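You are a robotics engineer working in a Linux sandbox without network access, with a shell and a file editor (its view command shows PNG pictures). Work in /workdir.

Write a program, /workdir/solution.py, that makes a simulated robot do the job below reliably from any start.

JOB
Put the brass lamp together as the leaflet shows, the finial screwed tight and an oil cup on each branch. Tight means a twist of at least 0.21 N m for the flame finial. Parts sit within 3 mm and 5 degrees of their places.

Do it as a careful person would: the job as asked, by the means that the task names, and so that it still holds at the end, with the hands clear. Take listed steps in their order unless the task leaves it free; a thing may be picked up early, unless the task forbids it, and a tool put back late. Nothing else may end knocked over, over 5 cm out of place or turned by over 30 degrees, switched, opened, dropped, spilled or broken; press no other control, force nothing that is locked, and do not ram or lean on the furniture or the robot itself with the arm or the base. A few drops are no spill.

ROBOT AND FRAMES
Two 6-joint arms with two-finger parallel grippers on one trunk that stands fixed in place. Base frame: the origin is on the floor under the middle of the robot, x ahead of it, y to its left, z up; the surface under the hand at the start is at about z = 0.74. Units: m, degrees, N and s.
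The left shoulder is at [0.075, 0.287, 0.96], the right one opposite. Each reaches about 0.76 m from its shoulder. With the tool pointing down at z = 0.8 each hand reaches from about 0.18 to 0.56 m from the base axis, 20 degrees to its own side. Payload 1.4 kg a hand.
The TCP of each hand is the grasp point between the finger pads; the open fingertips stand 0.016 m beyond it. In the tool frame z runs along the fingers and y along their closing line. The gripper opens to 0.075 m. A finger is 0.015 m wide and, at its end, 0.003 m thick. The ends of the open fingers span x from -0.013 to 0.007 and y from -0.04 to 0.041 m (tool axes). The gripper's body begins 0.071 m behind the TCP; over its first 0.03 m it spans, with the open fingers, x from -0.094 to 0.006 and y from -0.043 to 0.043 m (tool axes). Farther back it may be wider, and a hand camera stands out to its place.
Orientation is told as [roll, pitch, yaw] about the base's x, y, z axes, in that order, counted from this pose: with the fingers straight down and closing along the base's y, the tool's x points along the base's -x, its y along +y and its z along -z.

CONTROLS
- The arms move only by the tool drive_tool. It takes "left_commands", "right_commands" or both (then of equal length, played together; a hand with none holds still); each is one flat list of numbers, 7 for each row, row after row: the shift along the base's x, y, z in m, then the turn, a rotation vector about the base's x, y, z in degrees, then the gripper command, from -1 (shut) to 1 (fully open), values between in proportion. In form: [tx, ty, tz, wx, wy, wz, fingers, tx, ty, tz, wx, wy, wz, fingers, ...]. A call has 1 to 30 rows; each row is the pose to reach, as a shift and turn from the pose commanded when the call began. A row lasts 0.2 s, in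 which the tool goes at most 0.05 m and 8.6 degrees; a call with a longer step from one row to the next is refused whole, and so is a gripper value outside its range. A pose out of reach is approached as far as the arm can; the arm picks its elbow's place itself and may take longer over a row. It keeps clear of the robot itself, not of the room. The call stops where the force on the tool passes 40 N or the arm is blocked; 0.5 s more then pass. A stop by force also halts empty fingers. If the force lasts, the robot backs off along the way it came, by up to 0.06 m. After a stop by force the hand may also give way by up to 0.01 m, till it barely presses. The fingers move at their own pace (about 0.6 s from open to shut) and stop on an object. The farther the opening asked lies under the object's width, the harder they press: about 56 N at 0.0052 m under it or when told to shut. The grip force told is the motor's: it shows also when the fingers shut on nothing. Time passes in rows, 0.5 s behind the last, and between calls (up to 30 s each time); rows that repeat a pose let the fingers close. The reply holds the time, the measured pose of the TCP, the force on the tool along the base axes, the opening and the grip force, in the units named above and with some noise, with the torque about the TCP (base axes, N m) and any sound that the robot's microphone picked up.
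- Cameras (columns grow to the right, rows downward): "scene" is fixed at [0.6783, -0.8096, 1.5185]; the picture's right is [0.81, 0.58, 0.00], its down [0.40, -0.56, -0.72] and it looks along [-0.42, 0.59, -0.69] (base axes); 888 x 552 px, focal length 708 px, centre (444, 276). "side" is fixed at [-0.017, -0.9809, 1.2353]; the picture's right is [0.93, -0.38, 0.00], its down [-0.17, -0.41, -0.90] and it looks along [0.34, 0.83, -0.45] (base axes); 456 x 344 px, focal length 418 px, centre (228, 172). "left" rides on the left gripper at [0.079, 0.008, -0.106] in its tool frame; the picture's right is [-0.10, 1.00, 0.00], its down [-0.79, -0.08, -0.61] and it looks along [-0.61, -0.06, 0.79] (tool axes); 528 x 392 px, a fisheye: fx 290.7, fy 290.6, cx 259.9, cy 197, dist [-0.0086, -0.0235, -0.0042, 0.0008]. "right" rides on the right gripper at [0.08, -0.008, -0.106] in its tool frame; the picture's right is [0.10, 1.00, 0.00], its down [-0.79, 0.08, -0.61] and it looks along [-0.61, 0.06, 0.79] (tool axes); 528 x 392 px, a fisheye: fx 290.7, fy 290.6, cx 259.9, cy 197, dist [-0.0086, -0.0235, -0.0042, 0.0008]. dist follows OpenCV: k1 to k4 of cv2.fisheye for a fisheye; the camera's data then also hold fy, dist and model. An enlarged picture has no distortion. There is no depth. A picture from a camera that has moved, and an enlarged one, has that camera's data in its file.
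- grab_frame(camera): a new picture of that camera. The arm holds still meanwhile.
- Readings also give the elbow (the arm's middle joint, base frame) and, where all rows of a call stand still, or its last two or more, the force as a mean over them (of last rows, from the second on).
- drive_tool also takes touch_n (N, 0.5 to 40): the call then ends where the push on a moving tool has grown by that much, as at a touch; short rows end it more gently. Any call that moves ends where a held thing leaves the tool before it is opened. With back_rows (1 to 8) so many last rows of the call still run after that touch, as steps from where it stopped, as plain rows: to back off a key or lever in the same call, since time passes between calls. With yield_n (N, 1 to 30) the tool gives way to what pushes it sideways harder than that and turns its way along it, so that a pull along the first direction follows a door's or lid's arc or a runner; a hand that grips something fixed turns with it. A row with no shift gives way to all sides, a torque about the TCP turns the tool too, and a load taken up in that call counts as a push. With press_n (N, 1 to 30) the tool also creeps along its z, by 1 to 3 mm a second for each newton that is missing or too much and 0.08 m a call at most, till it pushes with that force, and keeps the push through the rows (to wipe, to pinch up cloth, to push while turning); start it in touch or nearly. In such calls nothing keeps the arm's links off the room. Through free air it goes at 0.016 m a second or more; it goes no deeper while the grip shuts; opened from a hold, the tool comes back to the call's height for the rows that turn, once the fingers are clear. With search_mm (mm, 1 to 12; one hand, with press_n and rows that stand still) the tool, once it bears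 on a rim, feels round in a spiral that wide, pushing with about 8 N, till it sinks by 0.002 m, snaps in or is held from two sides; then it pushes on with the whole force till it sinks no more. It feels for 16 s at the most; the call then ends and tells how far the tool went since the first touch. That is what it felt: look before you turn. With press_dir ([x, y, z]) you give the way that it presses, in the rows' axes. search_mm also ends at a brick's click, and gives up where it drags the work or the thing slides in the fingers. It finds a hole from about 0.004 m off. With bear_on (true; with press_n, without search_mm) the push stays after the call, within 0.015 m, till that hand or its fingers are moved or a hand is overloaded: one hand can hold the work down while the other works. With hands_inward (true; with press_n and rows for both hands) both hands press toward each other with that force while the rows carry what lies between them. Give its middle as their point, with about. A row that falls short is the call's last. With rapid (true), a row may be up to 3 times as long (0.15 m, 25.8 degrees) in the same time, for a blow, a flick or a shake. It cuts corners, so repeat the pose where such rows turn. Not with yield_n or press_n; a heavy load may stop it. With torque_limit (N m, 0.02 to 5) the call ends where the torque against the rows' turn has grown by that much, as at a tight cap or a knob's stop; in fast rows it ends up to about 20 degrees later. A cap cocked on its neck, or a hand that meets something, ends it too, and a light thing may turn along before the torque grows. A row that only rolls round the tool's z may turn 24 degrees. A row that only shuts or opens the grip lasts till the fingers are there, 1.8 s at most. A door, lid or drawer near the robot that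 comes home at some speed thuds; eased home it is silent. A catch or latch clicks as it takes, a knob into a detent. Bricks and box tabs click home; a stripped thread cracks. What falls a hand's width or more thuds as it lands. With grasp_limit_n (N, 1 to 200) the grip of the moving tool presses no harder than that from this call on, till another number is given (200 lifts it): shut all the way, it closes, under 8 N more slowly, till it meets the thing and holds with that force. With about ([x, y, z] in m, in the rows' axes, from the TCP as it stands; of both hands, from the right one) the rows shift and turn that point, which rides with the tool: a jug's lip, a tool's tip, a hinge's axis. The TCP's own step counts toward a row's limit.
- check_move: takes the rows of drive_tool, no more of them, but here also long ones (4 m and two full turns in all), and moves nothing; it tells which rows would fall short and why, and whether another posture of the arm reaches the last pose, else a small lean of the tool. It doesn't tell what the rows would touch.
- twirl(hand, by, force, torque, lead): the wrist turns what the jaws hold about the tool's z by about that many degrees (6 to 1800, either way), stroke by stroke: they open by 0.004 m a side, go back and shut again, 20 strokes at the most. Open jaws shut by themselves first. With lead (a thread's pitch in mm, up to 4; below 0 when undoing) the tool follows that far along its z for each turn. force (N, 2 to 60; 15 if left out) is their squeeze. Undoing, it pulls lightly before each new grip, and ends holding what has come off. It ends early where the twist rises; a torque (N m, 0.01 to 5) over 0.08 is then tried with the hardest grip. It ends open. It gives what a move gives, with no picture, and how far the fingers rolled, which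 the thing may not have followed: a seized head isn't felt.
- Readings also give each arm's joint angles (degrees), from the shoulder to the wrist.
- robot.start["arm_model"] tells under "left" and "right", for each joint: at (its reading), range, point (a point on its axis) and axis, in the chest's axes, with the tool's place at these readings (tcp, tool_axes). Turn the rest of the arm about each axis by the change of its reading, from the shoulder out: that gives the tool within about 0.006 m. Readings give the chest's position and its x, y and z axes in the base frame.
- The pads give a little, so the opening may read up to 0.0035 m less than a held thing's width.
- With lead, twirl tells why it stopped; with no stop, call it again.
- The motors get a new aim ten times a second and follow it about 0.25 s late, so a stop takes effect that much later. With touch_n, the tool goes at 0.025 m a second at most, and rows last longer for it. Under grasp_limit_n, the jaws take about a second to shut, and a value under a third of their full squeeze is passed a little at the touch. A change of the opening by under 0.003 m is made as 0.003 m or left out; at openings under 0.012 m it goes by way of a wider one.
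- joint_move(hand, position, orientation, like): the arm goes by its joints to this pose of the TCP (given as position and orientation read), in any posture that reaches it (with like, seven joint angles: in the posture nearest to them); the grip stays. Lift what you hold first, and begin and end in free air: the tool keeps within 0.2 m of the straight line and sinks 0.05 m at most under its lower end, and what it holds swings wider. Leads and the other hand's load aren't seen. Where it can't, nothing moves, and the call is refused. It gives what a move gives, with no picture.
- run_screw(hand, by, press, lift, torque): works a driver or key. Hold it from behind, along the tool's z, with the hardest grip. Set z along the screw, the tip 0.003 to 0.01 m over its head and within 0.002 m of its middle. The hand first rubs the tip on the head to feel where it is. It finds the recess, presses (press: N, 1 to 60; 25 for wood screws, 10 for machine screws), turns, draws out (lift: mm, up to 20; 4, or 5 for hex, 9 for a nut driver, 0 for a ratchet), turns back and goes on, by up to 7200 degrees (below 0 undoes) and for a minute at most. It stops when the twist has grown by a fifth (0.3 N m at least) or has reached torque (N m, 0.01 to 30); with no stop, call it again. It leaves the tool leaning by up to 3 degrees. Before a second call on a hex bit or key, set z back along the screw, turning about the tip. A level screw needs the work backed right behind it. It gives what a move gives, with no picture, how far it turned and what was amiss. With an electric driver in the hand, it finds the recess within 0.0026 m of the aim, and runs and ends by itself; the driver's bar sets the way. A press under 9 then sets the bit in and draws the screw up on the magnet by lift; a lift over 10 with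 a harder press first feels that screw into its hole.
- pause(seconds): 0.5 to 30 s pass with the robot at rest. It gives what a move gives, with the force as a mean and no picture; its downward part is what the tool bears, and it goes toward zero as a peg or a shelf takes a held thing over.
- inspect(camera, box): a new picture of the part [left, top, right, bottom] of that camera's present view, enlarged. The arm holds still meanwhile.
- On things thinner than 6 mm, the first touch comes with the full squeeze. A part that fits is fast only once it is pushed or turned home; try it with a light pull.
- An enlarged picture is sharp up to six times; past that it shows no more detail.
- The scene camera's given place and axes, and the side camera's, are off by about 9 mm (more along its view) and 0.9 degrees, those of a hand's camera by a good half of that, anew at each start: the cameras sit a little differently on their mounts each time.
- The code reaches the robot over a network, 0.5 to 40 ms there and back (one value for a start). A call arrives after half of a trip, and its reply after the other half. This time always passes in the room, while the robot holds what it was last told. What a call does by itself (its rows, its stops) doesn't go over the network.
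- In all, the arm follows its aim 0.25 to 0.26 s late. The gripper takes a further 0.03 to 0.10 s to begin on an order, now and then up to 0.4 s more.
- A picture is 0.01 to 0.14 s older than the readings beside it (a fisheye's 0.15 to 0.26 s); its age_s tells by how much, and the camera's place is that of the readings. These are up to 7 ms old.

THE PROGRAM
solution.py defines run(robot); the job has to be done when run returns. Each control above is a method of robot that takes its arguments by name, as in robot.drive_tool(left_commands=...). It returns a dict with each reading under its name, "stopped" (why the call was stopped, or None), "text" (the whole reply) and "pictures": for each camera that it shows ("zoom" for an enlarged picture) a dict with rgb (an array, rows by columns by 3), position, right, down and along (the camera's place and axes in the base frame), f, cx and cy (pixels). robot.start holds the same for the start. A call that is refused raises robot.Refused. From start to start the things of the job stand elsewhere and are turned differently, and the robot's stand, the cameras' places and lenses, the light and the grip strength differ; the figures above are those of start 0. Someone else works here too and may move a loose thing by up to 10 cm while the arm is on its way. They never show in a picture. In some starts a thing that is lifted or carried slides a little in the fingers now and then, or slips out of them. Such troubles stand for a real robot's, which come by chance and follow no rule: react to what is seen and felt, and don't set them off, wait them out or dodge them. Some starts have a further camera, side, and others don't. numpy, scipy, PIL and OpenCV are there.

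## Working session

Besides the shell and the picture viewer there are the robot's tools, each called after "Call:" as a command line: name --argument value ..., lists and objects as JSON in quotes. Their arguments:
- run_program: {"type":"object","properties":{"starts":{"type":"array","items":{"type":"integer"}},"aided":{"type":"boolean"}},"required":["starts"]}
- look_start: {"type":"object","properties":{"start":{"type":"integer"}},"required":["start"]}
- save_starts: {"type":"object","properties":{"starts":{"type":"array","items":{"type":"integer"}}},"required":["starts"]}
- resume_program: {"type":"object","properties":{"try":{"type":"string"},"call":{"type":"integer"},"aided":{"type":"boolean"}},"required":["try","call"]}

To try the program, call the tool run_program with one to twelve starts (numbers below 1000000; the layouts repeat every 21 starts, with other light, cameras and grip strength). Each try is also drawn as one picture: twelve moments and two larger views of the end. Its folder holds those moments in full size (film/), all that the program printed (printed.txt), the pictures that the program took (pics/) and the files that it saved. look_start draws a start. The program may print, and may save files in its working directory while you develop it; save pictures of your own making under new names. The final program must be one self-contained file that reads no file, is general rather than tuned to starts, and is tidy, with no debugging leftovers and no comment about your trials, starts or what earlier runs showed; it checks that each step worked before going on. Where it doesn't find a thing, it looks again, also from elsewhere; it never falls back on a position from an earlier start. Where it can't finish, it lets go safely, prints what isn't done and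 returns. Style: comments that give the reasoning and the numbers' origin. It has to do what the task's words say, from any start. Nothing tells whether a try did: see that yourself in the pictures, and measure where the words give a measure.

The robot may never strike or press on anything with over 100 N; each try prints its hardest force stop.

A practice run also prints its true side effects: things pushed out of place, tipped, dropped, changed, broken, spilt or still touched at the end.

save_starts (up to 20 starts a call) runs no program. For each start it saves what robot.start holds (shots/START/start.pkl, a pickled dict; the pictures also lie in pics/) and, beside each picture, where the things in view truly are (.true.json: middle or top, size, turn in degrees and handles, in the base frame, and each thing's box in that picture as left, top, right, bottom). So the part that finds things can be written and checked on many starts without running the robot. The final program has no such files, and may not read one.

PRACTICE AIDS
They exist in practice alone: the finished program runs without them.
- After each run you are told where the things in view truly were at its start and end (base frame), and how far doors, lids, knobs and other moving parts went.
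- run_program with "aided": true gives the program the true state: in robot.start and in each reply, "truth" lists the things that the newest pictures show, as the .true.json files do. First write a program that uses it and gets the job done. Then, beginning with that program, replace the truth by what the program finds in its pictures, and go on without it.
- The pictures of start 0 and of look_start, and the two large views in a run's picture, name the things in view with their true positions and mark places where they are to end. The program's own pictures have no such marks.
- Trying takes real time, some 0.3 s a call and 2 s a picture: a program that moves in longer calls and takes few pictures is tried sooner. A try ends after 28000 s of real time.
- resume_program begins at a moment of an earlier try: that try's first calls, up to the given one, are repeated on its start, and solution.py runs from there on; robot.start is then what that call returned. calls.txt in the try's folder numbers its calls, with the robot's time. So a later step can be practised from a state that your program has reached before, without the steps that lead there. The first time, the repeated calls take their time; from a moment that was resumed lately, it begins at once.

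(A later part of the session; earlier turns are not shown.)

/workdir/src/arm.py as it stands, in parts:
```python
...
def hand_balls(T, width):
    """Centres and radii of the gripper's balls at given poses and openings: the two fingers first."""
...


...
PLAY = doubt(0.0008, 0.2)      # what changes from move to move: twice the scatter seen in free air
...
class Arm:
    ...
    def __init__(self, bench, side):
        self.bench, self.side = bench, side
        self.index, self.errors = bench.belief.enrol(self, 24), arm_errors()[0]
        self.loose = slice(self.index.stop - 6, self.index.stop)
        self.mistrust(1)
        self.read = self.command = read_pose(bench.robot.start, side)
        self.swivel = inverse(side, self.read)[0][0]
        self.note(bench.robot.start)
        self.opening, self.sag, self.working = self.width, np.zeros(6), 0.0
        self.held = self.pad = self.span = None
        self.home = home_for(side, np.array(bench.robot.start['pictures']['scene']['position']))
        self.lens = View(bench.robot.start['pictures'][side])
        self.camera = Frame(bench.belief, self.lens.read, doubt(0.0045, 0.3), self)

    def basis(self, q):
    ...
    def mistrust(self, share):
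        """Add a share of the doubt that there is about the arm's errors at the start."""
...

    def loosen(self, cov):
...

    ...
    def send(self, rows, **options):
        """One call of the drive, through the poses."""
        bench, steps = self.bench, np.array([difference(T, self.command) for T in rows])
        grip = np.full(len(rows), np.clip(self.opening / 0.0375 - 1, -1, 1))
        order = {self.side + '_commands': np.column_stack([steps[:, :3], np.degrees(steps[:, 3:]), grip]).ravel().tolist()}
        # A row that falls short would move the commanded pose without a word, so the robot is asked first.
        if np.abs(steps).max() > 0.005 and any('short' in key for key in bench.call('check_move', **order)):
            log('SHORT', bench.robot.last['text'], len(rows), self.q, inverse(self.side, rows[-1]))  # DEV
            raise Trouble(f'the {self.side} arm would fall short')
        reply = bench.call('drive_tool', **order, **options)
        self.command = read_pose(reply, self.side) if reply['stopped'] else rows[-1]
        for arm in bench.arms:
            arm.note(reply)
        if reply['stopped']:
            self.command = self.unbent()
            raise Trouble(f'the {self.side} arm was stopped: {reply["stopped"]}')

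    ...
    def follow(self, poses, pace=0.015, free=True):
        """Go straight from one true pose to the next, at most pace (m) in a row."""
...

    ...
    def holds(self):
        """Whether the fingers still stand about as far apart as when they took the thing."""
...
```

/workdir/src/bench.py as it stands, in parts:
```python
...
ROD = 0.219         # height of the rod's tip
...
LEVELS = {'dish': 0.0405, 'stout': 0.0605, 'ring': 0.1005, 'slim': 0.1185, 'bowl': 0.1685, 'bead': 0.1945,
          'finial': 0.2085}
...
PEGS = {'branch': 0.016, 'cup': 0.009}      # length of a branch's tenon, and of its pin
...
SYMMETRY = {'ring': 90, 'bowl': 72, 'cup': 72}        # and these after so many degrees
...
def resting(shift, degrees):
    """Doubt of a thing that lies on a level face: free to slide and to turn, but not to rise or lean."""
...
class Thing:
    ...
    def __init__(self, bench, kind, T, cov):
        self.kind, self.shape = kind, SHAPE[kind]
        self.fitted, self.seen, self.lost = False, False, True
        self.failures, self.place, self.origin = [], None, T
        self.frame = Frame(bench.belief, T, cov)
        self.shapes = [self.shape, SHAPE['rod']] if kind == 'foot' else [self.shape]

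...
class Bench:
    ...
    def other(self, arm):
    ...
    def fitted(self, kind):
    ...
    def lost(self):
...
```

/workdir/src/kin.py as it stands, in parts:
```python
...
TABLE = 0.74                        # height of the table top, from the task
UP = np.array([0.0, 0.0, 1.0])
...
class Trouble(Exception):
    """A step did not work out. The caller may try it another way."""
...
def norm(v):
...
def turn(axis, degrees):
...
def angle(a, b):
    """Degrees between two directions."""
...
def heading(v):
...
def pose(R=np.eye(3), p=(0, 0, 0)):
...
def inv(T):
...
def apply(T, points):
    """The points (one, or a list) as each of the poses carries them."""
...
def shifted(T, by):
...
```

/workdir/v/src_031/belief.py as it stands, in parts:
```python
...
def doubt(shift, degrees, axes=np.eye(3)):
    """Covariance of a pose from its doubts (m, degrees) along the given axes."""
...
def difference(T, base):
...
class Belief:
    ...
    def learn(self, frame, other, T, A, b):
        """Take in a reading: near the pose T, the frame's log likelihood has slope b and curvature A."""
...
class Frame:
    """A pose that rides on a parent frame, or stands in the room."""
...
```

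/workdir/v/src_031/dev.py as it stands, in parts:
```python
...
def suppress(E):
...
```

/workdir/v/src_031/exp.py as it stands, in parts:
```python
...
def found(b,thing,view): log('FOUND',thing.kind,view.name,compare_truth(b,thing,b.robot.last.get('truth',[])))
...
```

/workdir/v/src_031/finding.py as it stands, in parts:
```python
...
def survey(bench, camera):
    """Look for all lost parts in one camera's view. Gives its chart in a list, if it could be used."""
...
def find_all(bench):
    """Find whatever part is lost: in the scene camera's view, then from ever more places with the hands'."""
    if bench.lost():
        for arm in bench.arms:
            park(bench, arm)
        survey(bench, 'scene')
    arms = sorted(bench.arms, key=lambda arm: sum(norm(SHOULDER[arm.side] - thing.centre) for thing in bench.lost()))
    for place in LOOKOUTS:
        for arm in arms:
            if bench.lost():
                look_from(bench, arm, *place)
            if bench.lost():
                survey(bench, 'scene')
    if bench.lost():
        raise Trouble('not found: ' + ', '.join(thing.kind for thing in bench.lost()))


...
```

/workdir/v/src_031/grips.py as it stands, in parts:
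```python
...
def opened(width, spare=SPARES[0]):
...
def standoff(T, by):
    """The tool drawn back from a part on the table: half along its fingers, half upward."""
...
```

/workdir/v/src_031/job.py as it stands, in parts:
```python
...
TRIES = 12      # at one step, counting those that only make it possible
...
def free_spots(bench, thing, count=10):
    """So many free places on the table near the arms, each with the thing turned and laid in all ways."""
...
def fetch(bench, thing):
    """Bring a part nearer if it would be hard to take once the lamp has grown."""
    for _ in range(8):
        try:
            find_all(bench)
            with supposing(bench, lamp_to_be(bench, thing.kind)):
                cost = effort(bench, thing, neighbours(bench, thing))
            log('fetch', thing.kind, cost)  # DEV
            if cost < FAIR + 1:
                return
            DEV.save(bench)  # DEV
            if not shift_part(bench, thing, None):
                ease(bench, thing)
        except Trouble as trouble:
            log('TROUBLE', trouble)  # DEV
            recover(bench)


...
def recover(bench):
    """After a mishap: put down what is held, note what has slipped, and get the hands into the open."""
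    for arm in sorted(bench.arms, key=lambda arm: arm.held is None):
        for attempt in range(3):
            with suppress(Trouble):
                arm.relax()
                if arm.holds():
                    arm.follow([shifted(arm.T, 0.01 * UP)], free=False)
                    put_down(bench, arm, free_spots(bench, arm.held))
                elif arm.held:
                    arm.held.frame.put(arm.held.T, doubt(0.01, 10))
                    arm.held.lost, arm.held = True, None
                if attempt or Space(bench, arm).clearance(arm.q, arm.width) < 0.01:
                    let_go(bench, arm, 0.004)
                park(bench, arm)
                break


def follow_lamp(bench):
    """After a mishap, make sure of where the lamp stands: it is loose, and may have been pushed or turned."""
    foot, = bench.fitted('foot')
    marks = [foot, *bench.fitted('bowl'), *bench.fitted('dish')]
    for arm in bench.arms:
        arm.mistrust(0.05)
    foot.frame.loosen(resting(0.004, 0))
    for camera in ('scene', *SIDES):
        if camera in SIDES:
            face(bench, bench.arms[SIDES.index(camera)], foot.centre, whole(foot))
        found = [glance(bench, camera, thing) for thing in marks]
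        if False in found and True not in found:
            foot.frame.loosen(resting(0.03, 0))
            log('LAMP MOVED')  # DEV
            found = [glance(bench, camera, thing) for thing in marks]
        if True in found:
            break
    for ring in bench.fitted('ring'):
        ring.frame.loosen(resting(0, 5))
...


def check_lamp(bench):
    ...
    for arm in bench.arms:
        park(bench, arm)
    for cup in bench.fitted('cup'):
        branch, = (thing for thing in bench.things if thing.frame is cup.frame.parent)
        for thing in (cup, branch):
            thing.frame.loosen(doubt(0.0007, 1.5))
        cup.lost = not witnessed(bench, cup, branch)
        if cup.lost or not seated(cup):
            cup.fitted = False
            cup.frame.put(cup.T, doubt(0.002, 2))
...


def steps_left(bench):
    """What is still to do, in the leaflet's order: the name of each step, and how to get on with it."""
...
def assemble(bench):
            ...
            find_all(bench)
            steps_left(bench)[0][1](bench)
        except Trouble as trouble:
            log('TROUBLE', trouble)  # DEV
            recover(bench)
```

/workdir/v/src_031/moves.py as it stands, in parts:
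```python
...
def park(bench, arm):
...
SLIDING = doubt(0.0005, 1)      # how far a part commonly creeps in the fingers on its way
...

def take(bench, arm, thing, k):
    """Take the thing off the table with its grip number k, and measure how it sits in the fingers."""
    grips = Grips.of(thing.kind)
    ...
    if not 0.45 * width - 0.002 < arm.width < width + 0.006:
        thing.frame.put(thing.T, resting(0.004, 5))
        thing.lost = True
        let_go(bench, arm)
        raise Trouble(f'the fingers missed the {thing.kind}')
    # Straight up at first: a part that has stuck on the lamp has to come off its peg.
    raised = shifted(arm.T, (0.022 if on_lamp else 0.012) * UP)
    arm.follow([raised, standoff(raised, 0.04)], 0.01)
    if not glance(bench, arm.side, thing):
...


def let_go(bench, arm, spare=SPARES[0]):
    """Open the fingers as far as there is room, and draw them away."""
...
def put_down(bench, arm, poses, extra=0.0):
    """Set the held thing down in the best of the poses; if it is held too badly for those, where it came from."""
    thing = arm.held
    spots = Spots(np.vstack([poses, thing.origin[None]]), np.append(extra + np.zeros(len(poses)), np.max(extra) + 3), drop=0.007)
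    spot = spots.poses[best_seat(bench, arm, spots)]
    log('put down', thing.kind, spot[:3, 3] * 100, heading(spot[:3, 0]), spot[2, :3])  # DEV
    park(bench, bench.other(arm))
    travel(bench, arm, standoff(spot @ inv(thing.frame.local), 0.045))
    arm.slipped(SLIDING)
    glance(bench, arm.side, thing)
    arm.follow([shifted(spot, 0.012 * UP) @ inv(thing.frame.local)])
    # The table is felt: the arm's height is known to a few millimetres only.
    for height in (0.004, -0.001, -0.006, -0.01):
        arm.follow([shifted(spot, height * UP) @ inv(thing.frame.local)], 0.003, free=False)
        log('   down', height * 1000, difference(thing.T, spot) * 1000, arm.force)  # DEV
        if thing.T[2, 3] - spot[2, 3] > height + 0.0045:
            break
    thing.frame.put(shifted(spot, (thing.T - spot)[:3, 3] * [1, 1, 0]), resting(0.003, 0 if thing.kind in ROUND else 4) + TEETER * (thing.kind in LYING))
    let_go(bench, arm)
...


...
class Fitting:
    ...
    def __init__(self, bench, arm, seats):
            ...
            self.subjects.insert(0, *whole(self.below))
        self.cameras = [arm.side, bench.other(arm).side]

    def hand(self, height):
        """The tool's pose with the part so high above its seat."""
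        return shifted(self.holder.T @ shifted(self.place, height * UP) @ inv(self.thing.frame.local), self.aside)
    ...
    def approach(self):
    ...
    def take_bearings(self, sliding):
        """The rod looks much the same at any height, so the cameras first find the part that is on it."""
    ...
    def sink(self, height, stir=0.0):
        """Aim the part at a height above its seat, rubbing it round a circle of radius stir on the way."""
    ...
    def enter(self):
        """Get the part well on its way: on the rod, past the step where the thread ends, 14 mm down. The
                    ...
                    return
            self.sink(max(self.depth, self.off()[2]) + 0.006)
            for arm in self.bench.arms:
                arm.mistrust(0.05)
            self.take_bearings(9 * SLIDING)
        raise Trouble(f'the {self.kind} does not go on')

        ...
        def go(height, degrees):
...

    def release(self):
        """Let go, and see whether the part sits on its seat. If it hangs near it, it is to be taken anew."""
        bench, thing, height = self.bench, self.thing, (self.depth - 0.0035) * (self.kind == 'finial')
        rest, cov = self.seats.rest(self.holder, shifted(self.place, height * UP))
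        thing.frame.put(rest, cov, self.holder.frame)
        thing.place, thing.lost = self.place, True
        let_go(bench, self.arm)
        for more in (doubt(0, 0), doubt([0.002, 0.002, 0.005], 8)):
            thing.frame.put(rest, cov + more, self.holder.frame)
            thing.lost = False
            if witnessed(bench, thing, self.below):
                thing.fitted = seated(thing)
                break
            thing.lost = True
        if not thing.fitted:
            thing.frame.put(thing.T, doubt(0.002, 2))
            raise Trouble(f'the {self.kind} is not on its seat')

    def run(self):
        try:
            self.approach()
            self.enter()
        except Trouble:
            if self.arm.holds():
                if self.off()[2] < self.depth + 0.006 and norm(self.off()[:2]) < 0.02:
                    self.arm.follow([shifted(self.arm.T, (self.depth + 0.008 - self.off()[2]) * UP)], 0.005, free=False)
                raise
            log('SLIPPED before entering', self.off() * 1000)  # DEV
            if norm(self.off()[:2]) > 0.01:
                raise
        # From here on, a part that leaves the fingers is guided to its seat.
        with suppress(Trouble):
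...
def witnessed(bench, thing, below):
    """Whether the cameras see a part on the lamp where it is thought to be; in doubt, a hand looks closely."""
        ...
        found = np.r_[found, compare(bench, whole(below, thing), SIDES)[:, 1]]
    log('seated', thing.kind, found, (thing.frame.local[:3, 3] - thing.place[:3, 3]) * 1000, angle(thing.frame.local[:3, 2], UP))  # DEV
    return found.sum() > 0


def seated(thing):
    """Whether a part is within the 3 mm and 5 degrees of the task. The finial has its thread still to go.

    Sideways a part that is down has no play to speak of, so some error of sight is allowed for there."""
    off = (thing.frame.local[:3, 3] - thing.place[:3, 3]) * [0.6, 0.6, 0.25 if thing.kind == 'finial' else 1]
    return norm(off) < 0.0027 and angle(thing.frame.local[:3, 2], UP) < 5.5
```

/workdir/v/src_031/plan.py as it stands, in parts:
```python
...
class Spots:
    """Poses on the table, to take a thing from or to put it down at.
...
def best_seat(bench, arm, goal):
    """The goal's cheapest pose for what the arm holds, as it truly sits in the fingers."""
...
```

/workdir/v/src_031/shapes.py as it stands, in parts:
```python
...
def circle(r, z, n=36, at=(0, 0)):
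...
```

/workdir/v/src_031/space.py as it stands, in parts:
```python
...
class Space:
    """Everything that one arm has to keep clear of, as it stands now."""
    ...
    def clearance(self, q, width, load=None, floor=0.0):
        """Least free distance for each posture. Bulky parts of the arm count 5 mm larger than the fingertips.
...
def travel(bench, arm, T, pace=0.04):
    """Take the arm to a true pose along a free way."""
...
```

```bash
cd /workdir; grep -n "class Trouble" -A3 src/*.py; grep -n "mistrust" src/*.py; tools/ed <<'E'
sub('arm.py',
('''        self.camera = Frame(bench.belief, self.lens.read, doubt(0.0045, 0.3), self)
''','''        self.camera = Frame(bench.belief, self.lens.read, doubt([0.004, 0.004, 0.006], 0.45, self.lens.read[:3, :3]), self)
'''))
sub('bench.py',
('''        self.failures, self.place, self.origin = [], None, T
''','''        self.failures, self.fitting, self.origin = [], None, T
'''))
sub('moves.py',
('''def take(bench, arm, thing, k):
''','''def lift_off(bench, arm):
    """Raise the held part straight up till it is clear of the rod or of any peg. False if it does not come.

    Each step aims 0.012 m over where the hand is, so it pulls with about 6 N: too little to lift the lamp."""
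    thing, foot = arm.held, bench.fitted('foot')[0].T
    place = apply(inv(foot), thing.T[:3, 3])
    rise = max((ROD + 0.012 - place[2]) * (thing.kind in LEVELS and norm(place[:2]) < 0.015), 0.02 if thing.kind in PEGS else 0.01)
    goal, stalls = arm.T[2, 3] + rise, 0
    with suppress(Trouble):
        while stalls < 2:
            before, up = arm.T[2, 3], shifted(arm.T, 0.012 * UP)
            if before > goal - 0.003:
                return True
            arm.follow([*shifted(up, circle(0.002, 0, 8)[:8 * stalls]), up], 0.006, free=False)
            stalls = stalls + 1 if arm.T[2, 3] < before + 0.005 else 0
            log('   lift', (arm.T[2, 3] - before) * 1000, (goal - arm.T[2, 3]) * 1000, arm.force)  # DEV
    return False


def abandon(bench, arm):
    """Let go of what the hand holds or has lost, which then has to be found anew."""
    arm.held.frame.put(arm.held.T, doubt(0.01, 10))
    arm.held.lost, arm.held = True, None


def take(bench, arm, thing, k):
'''),
('''        thing.frame.put(thing.T, resting(0.004, 5))
        thing.lost = True
        let_go(bench, arm)
        raise Trouble(f'the fingers missed the {thing.kind}')
    # Straight up at first: a part that has stuck on the lamp has to come off its peg.
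    raised = shifted(arm.T, (0.022 if on_lamp else 0.012) * UP)
''','''        abandon(arm)
        let_go(bench, arm)
        raise Trouble(f'the fingers missed the {thing.kind}')
    if on_lamp and not lift_off(bench, arm):
        abandon(arm)
        let_go(bench, arm)
        raise Trouble(f'the {thing.kind} is stuck on the lamp')
    thing.fitting, raised = None, shifted(arm.T, 0.012 * UP)
'''),
('''def abandon(bench, arm):
    """Let go of what the hand holds or has lost, which then has to be found anew."""
''','''def abandon(arm):
    """Count the hand as empty. What it held has to be found anew."""
'''),
('''    thing = arm.held
    spots = Spots(np.vstack([poses, thing.origin[None]]), np.append(extra + np.zeros(len(poses)), np.max(extra) + 3), drop=0.007)
    spot = spots.poses[best_seat(bench, arm, spots)]
''','''    thing, extra = arm.held, np.append(extra + np.zeros(len(poses)), np.max(extra) + 3)
    poses = np.vstack([poses, thing.origin[None]])
    try:
        spot = poses[best_seat(bench, arm, Spots(poses, extra, drop=0.007))]
    except Trouble:     # the hand would meet the table first, so the part has to fall a little way
        spot = poses[best_seat(bench, arm, Spots(poses, extra, drop=0.04))]
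    centres, radii = hand_balls(spot @ inv(thing.frame.local), opened(arm.width))
    raised = shifted(spot, max(TABLE - 0.004 - (centres[:, 2] - radii).min(), 0) * UP)
'''),
('''    travel(bench, arm, standoff(spot @ inv(thing.frame.local), 0.045))
''','''    travel(bench, arm, standoff(raised @ inv(thing.frame.local), 0.045))
'''),
('''    arm.follow([shifted(spot, 0.012 * UP) @ inv(thing.frame.local)])
    # The table is felt: the arm's height is known to a few millimetres only.
    for height in (0.004, -0.001, -0.006, -0.01):
        arm.follow([shifted(spot, height * UP) @ inv(thing.frame.local)], 0.003, free=False)
        log('   down', height * 1000, difference(thing.T, spot) * 1000, arm.force)  # DEV
        if thing.T[2, 3] - spot[2, 3] > height + 0.0045:
            break
''','''    arm.follow([shifted(raised, 0.012 * UP) @ inv(thing.frame.local)])
    # The table is felt: the arm's height is known to a millimetre or two only.
    with suppress(Trouble):
        for height in (0.004, -0.001, -0.006, -0.01):
            arm.follow([shifted(raised, height * UP) @ inv(thing.frame.local)], 0.003, free=False)
            log('   down', height * 1000, difference(thing.T, raised) * 1000, arm.force)  # DEV
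            if thing.T[2, 3] - raised[2, 3] > height + 0.0045:
                break
'''),
('''        self.cameras = [arm.side, bench.other(arm).side]

''','''        self.cameras = [arm.side, bench.other(arm).side]
        self.thing.fitting = self

'''),
('''            for arm in bench.arms:
                arm.mistrust(0.2)
''','''            for arm in bench.arms:
                arm.mistrust(0.03)
                arm.loosen(9 * PLAY)
'''),
('''            self.sink(max(self.depth, self.off()[2]) + 0.006)
            for arm in self.bench.arms:
                arm.mistrust(0.05)
            self.take_bearings(9 * SLIDING)
''','''            if not lift_off(self.bench, self.arm):      # what is held fast has found its way in after all
                return
            for arm in self.bench.arms:
                arm.loosen(4 * PLAY)
            self.take_bearings(9 * SLIDING)
'''),
('''    def release(self):
        """Let go, and see whether the part sits on its seat. If it hangs near it, it is to be taken anew."""
        bench, thing, height = self.bench, self.thing, (self.depth - 0.0035) * (self.kind == 'finial')
        rest, cov = self.seats.rest(self.holder, shifted(self.place, height * UP))
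        thing.frame.put(rest, cov, self.holder.frame)
        thing.place, thing.lost = self.place, True
        let_go(bench, self.arm)
        for more in (doubt(0, 0), doubt([0.002, 0.002, 0.005], 8)):
            thing.frame.put(rest, cov + more, self.holder.frame)
            thing.lost = False
            if witnessed(bench, thing, self.below):
                thing.fitted = seated(thing)
                break
            thing.lost = True
        if not thing.fitted:
            thing.frame.put(thing.T, doubt(0.002, 2))
            raise Trouble(f'the {self.kind} is not on its seat')

    def run(self):
        try:
            self.approach()
            self.enter()
        except Trouble:
            if self.arm.holds():
                if self.off()[2] < self.depth + 0.006 and norm(self.off()[:2]) < 0.02:
                    self.arm.follow([shifted(self.arm.T, (self.depth + 0.008 - self.off()[2]) * UP)], 0.005, free=False)
                raise
            log('SLIPPED before entering', self.off() * 1000)  # DEV
            if norm(self.off()[:2]) > 0.01:
                raise
''','''    def suppose(self, height=0.0, yaw=0.0, more=0.0):
        """Take the part to be at rest so high over its seat. The finial stands on top of its thread."""
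        height += (self.depth - 0.0035) * (self.kind == 'finial')
        rest, cov = self.seats.rest(self.holder, shifted(self.place, height * UP) @ pose(turn(UP, yaw)))
        self.thing.frame.put(rest, cov + more, self.holder.frame)

    def confirm(self, thorough=False):
        """Look for the part on its seat, then hanging over it. It ends up fitted, to be taken anew, or lost."""
        thing, wide = self.thing, doubt([0.002, 0.002, 0.005], 8)
        guesses = [(0, 0, 0), (0, 0, wide)]
        if thorough:
            period = SYMMETRY.get(self.kind, 180 * (self.kind == 'finial'))
            guesses += [(0, yaw, wide) for yaw in np.arange(24, period - 10, 24)]
            guesses += [(-0.005 if self.kind == 'finial' else self.depth - 0.014 * self.threads, 0, wide)]
        for guess in guesses:
            self.suppose(*guess)
            thing.lost = True
            if witnessed(self.bench, thing, self.below):
                thing.lost, thing.fitted = False, self.seated()
                break
        if not thing.fitted:
            thing.frame.put(thing.T, doubt(0.002, 2))
        elif self.threads:      # it rests on the part below, which tells its place better than pictures do
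            T = self.holder.T @ pose(turn(UP, heading(thing.frame.local[:3, 0])), self.place[:3, 3])
            self.bench.belief.learn(thing.frame, self.holder.frame, T, np.linalg.inv(doubt(0.0003, [0.3, 0.3, 99])), np.zeros(6))

    def seated(self):
        """Whether the part is within the 3 mm and 5 degrees of the task. The finial has its thread still to go.

        Some error of sight is allowed for: sideways a part that is down has no play to speak of, and on the
        rod it either slides home or hangs at the end of the thread, 10 mm or more too high."""
        local = self.thing.frame.local
        room = [0.0045, 0.0045, 0.011 if self.kind == 'finial' else 0.0055 if self.threads else 0.0027]
        log('seated', self.kind, (local[:3, 3] - self.place[:3, 3]) * 1000, angle(local[:3, 2], UP))  # DEV
        return norm((local[:3, 3] - self.place[:3, 3]) / room) < 1 and angle(local[:3, 2], UP) < 5.5

    def release(self):
        """Let go, and see whether the part sits on its seat."""
        self.suppose()
        self.thing.lost = True
        let_go(self.bench, self.arm)
        self.confirm()
        if not self.thing.fitted:
            raise Trouble(f'the {self.kind} is not on its seat')

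    def run(self):
        try:
            self.approach()
            self.enter()
        except Trouble:
            log('ENTERING FAILED', self.arm.holds(), self.off() * 1000)  # DEV
            if norm(self.off()[:2]) > 0.015 or self.arm.holds() and lift_off(self.bench, self.arm):
                raise
'''),
('''    log('seated', thing.kind, found, (thing.frame.local[:3, 3] - thing.place[:3, 3]) * 1000, angle(thing.frame.local[:3, 2], UP))  # DEV
    return found.sum() > 0


def seated(thing):
    """Whether a part is within the 3 mm and 5 degrees of the task. The finial has its thread still to go.

    Sideways a part that is down has no play to speak of, so some error of sight is allowed for there."""
    off = (thing.frame.local[:3, 3] - thing.place[:3, 3]) * [0.6, 0.6, 0.25 if thing.kind == 'finial' else 1]
    return norm(off) < 0.0027 and angle(thing.frame.local[:3, 2], UP) < 5.5
''','''    log('witnessed', thing.kind, found)  # DEV
    return found.sum() > 0
'''))
sub('finding.py',
('''    if bench.lost():
        for arm in bench.arms:
            park(bench, arm)
        survey(bench, 'scene')
    arms =''','''    if bench.lost():
        for arm in bench.arms:
            park(bench, arm)
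        survey(bench, 'scene')
    for thing in bench.lost():
        if thing.fitting:       # it was last on its way to the lamp, and may have got there
            thing.fitting.confirm(thorough=True)
    arms ='''),
('''        raise Trouble('not found: \'''','''        raise Missing('not found: \''''))
sub('job.py',
('''                if arm.holds():
                    arm.follow([shifted(arm.T, 0.01 * UP)], free=False)
                    put_down(bench, arm, free_spots(bench, arm.held))
                elif arm.held:
                    arm.held.frame.put(arm.held.T, doubt(0.01, 10))
                    arm.held.lost, arm.held = True, None
                if attempt or Space(bench, arm).clearance(arm.q, arm.width) < 0.01:
                    let_go(bench, arm, 0.004)
''','''                if arm.holds() and lift_off(bench, arm):
                    put_down(bench, arm, free_spots(bench, arm.held))
                stuck = arm.holds()
                if arm.held:
                    abandon(arm)
                if stuck or attempt or Space(bench, arm).clearance(arm.q, arm.width) < 0.01:
                    let_go(bench, arm, 0.004)
'''),
('''        arm.mistrust(0.05)
    foot.frame''','''        arm.mistrust(0.003)
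    foot.frame'''),
('''        branch, = (thing for thing in bench.things if thing.frame is cup.frame.parent)
        for thing in (cup, branch):
            thing.frame.loosen(doubt(0.0007, 1.5))
        cup.lost = not witnessed(bench, cup, branch)
        if cup.lost or not seated(cup):
''','''        for thing in (cup, cup.fitting.holder):
            thing.frame.loosen(doubt(0.0007, 1.5))
        cup.lost = not witnessed(bench, cup, cup.fitting.holder)
        if cup.lost or not cup.fitting.seated():
'''),
('''            log('TROUBLE', trouble)  # DEV
            recover(bench)
''','''            log('TROUBLE', trouble)  # DEV
            recover(bench)
''',2) if False else ('''            steps_left(bench)[0][1](bench)
        except Trouble as trouble:
            log('TROUBLE', trouble)  # DEV
''','''            steps_left(bench)[0][1](bench)
        except Trouble as trouble:
            log('TROUBLE', trouble)  # DEV
            tries[left] += TRIES // 3 * isinstance(trouble, Missing)
'''))
E
sed -n 1,22p src/kin.py; grep -n "def circle" -A6 src/*.py
```

```text
src/kin.py:19:class Trouble(Exception):
src/kin.py-20-    """A step did not work out. The caller may try it another way."""
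src/kin.py-21-
src/kin.py-22-
src/arm.py:115:        self.mistrust(1)
src/arm.py:143:    def mistrust(self, share):
src/job.py:213:        arm.mistrust(0.05)
src/moves.py:284:                arm.mistrust(0.2)
src/moves.py:349:                arm.mistrust(0.05)
import copy
from collections import Counter
from contextlib import contextmanager, suppress
from functools import partial
from itertools import product

import cv2
import numpy as np
from scipy.linalg import block_diag
from scipy.spatial import ConvexHull, cKDTree
from scipy.spatial.transform import Rotation

TABLE = 0.74                        # height of the table top, from the task
UP = np.array([0.0, 0.0, 1.0])
DOWN = np.diag([-1.0, 1.0, -1.0])   # the tool's axes at orientation [0, 0, 0]
SIDES = ('left', 'right')


class Trouble(Exception):
    """A step did not work out. The caller may try it another way."""


src/shapes.py:163:def circle(r, z, n=36, at=(0, 0)):
src/shapes.py-164-    a = np.arange(n) * 2 * np.pi / n
src/shapes.py-165-    return np.stack([at[0] + r * np.cos(a), at[1] + r * np.sin(a), 0 * a + z], 1)
src/shapes.py-166-
src/shapes.py-167-
src/shapes.py-168-def ball(r, n=60):
src/shapes.py-169-    z = 1 - (2 * np.arange(n) + 1) / n
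```

```bash
cd /workdir; cp tools/sol_full.py solution.py; cat solution.py; wc -l src/*.py; grep -n "class Trouble" -A8 src/kin.py; grep -n "Missing" src/*.py; grep -n "\.place\b\|seated(\|self\.PLAY" src/*.py tools/*.py | head -40
```

```text
import os; os.environ['OMP_NUM_THREADS']=os.environ['OPENBLAS_NUM_THREADS']='1'
import sys; sys.path.insert(0,'/workdir/src')
from exp import *
cv2.setNumThreads(1)
@guarded
def run(robot):
    DEV.cap=2600
    try: main.run(Counted(robot))
    finally: b=DEV.bench; log('LEFT',[s[0] for s in steps_left(b)]); audit(b)
   291 src/arm.py
    46 src/arm0.py
    95 src/belief.py
   232 src/bench.py
    45 src/dev.py
    14 src/dims.py
   191 src/edges.py
    64 src/exp.py
   292 src/finding.py
   251 src/fit.py
    88 src/grips.py
   281 src/job.py
   147 src/kin.py
    15 src/main.py
    80 src/models.py
   488 src/moves.py
   120 src/plan.py
   193 src/shapes.py
   137 src/space.py
   220 src/turns.py
    51 src/view.py
  3341 total
19:class Trouble(Exception):
20-    """A step did not work out. The caller may try it another way."""
21-
22-
23-# --- Poses: 4 x 4 matrices, alone or in stacks ---------------------------------------------------------------
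24-
25-def norm(v):
26-    return np.linalg.norm(v, axis=-1)
27-
src/finding.py:259:        raise Missing('not found: ' + ', '.join(thing.kind for thing in bench.lost()))
src/job.py:280:            tries[left] += TRIES // 3 * isinstance(trouble, Missing)
src/edges.py:69:        self.place = (s[3:-3] + 0.5 * (before - after) / np.where(peak, before - 2 * here + after, 1e9)) * 2 ** k
src/edges.py:84:        gap = self.place - (moved * self.normal).sum(1)[:, None]
src/fit.py:111:        self.place = (s[3:-3] + 0.5 * (before - after) / np.where(peak, before - 2 * here + after, 1e9)) * 2 ** k
src/fit.py:127:        gap = self.place - s[:, None]
src/job.py:237:        if cup.lost or not cup.fitting.seated():
src/moves.py:287:        self.holder, self.place, self.depth = seats.holders[j], seats.places[j], seats.depth
src/moves.py:299:        return shifted(self.holder.T @ shifted(self.place, height * UP) @ inv(self.thing.frame.local), self.aside)
src/moves.py:302:        return difference(self.thing.T, self.holder.T @ self.place)
src/moves.py:325:        mouth = apply(self.holder.T @ self.place, [0, 0, self.depth * (self.kind != 'branch')])
src/moves.py:424:        rest, cov = self.seats.rest(self.holder, shifted(self.place, height * UP) @ pose(turn(UP, yaw)))
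src/moves.py:439:                thing.lost, thing.fitted = False, self.seated()
src/moves.py:444:            T = self.holder.T @ pose(turn(UP, heading(thing.frame.local[:3, 0])), self.place[:3, 3])
src/moves.py:447:    def seated(self):
src/moves.py:454:        log('seated', self.kind, (local[:3, 3] - self.place[:3, 3]) * 1000, angle(local[:3, 2], UP))  # DEV
src/moves.py:455:        return norm((local[:3, 3] - self.place[:3, 3]) / room) < 1 and angle(local[:3, 2], UP) < 5.5
tools/dry.py:24:Spanner.run=lambda s:(s.rehearse(),withdraw(s.bench,s.arm),setattr(s.bench,'tight',True),s.finial.frame.put(s.foot.T@s.finial.place,doubt(.001,1),s.foot.frame))
```

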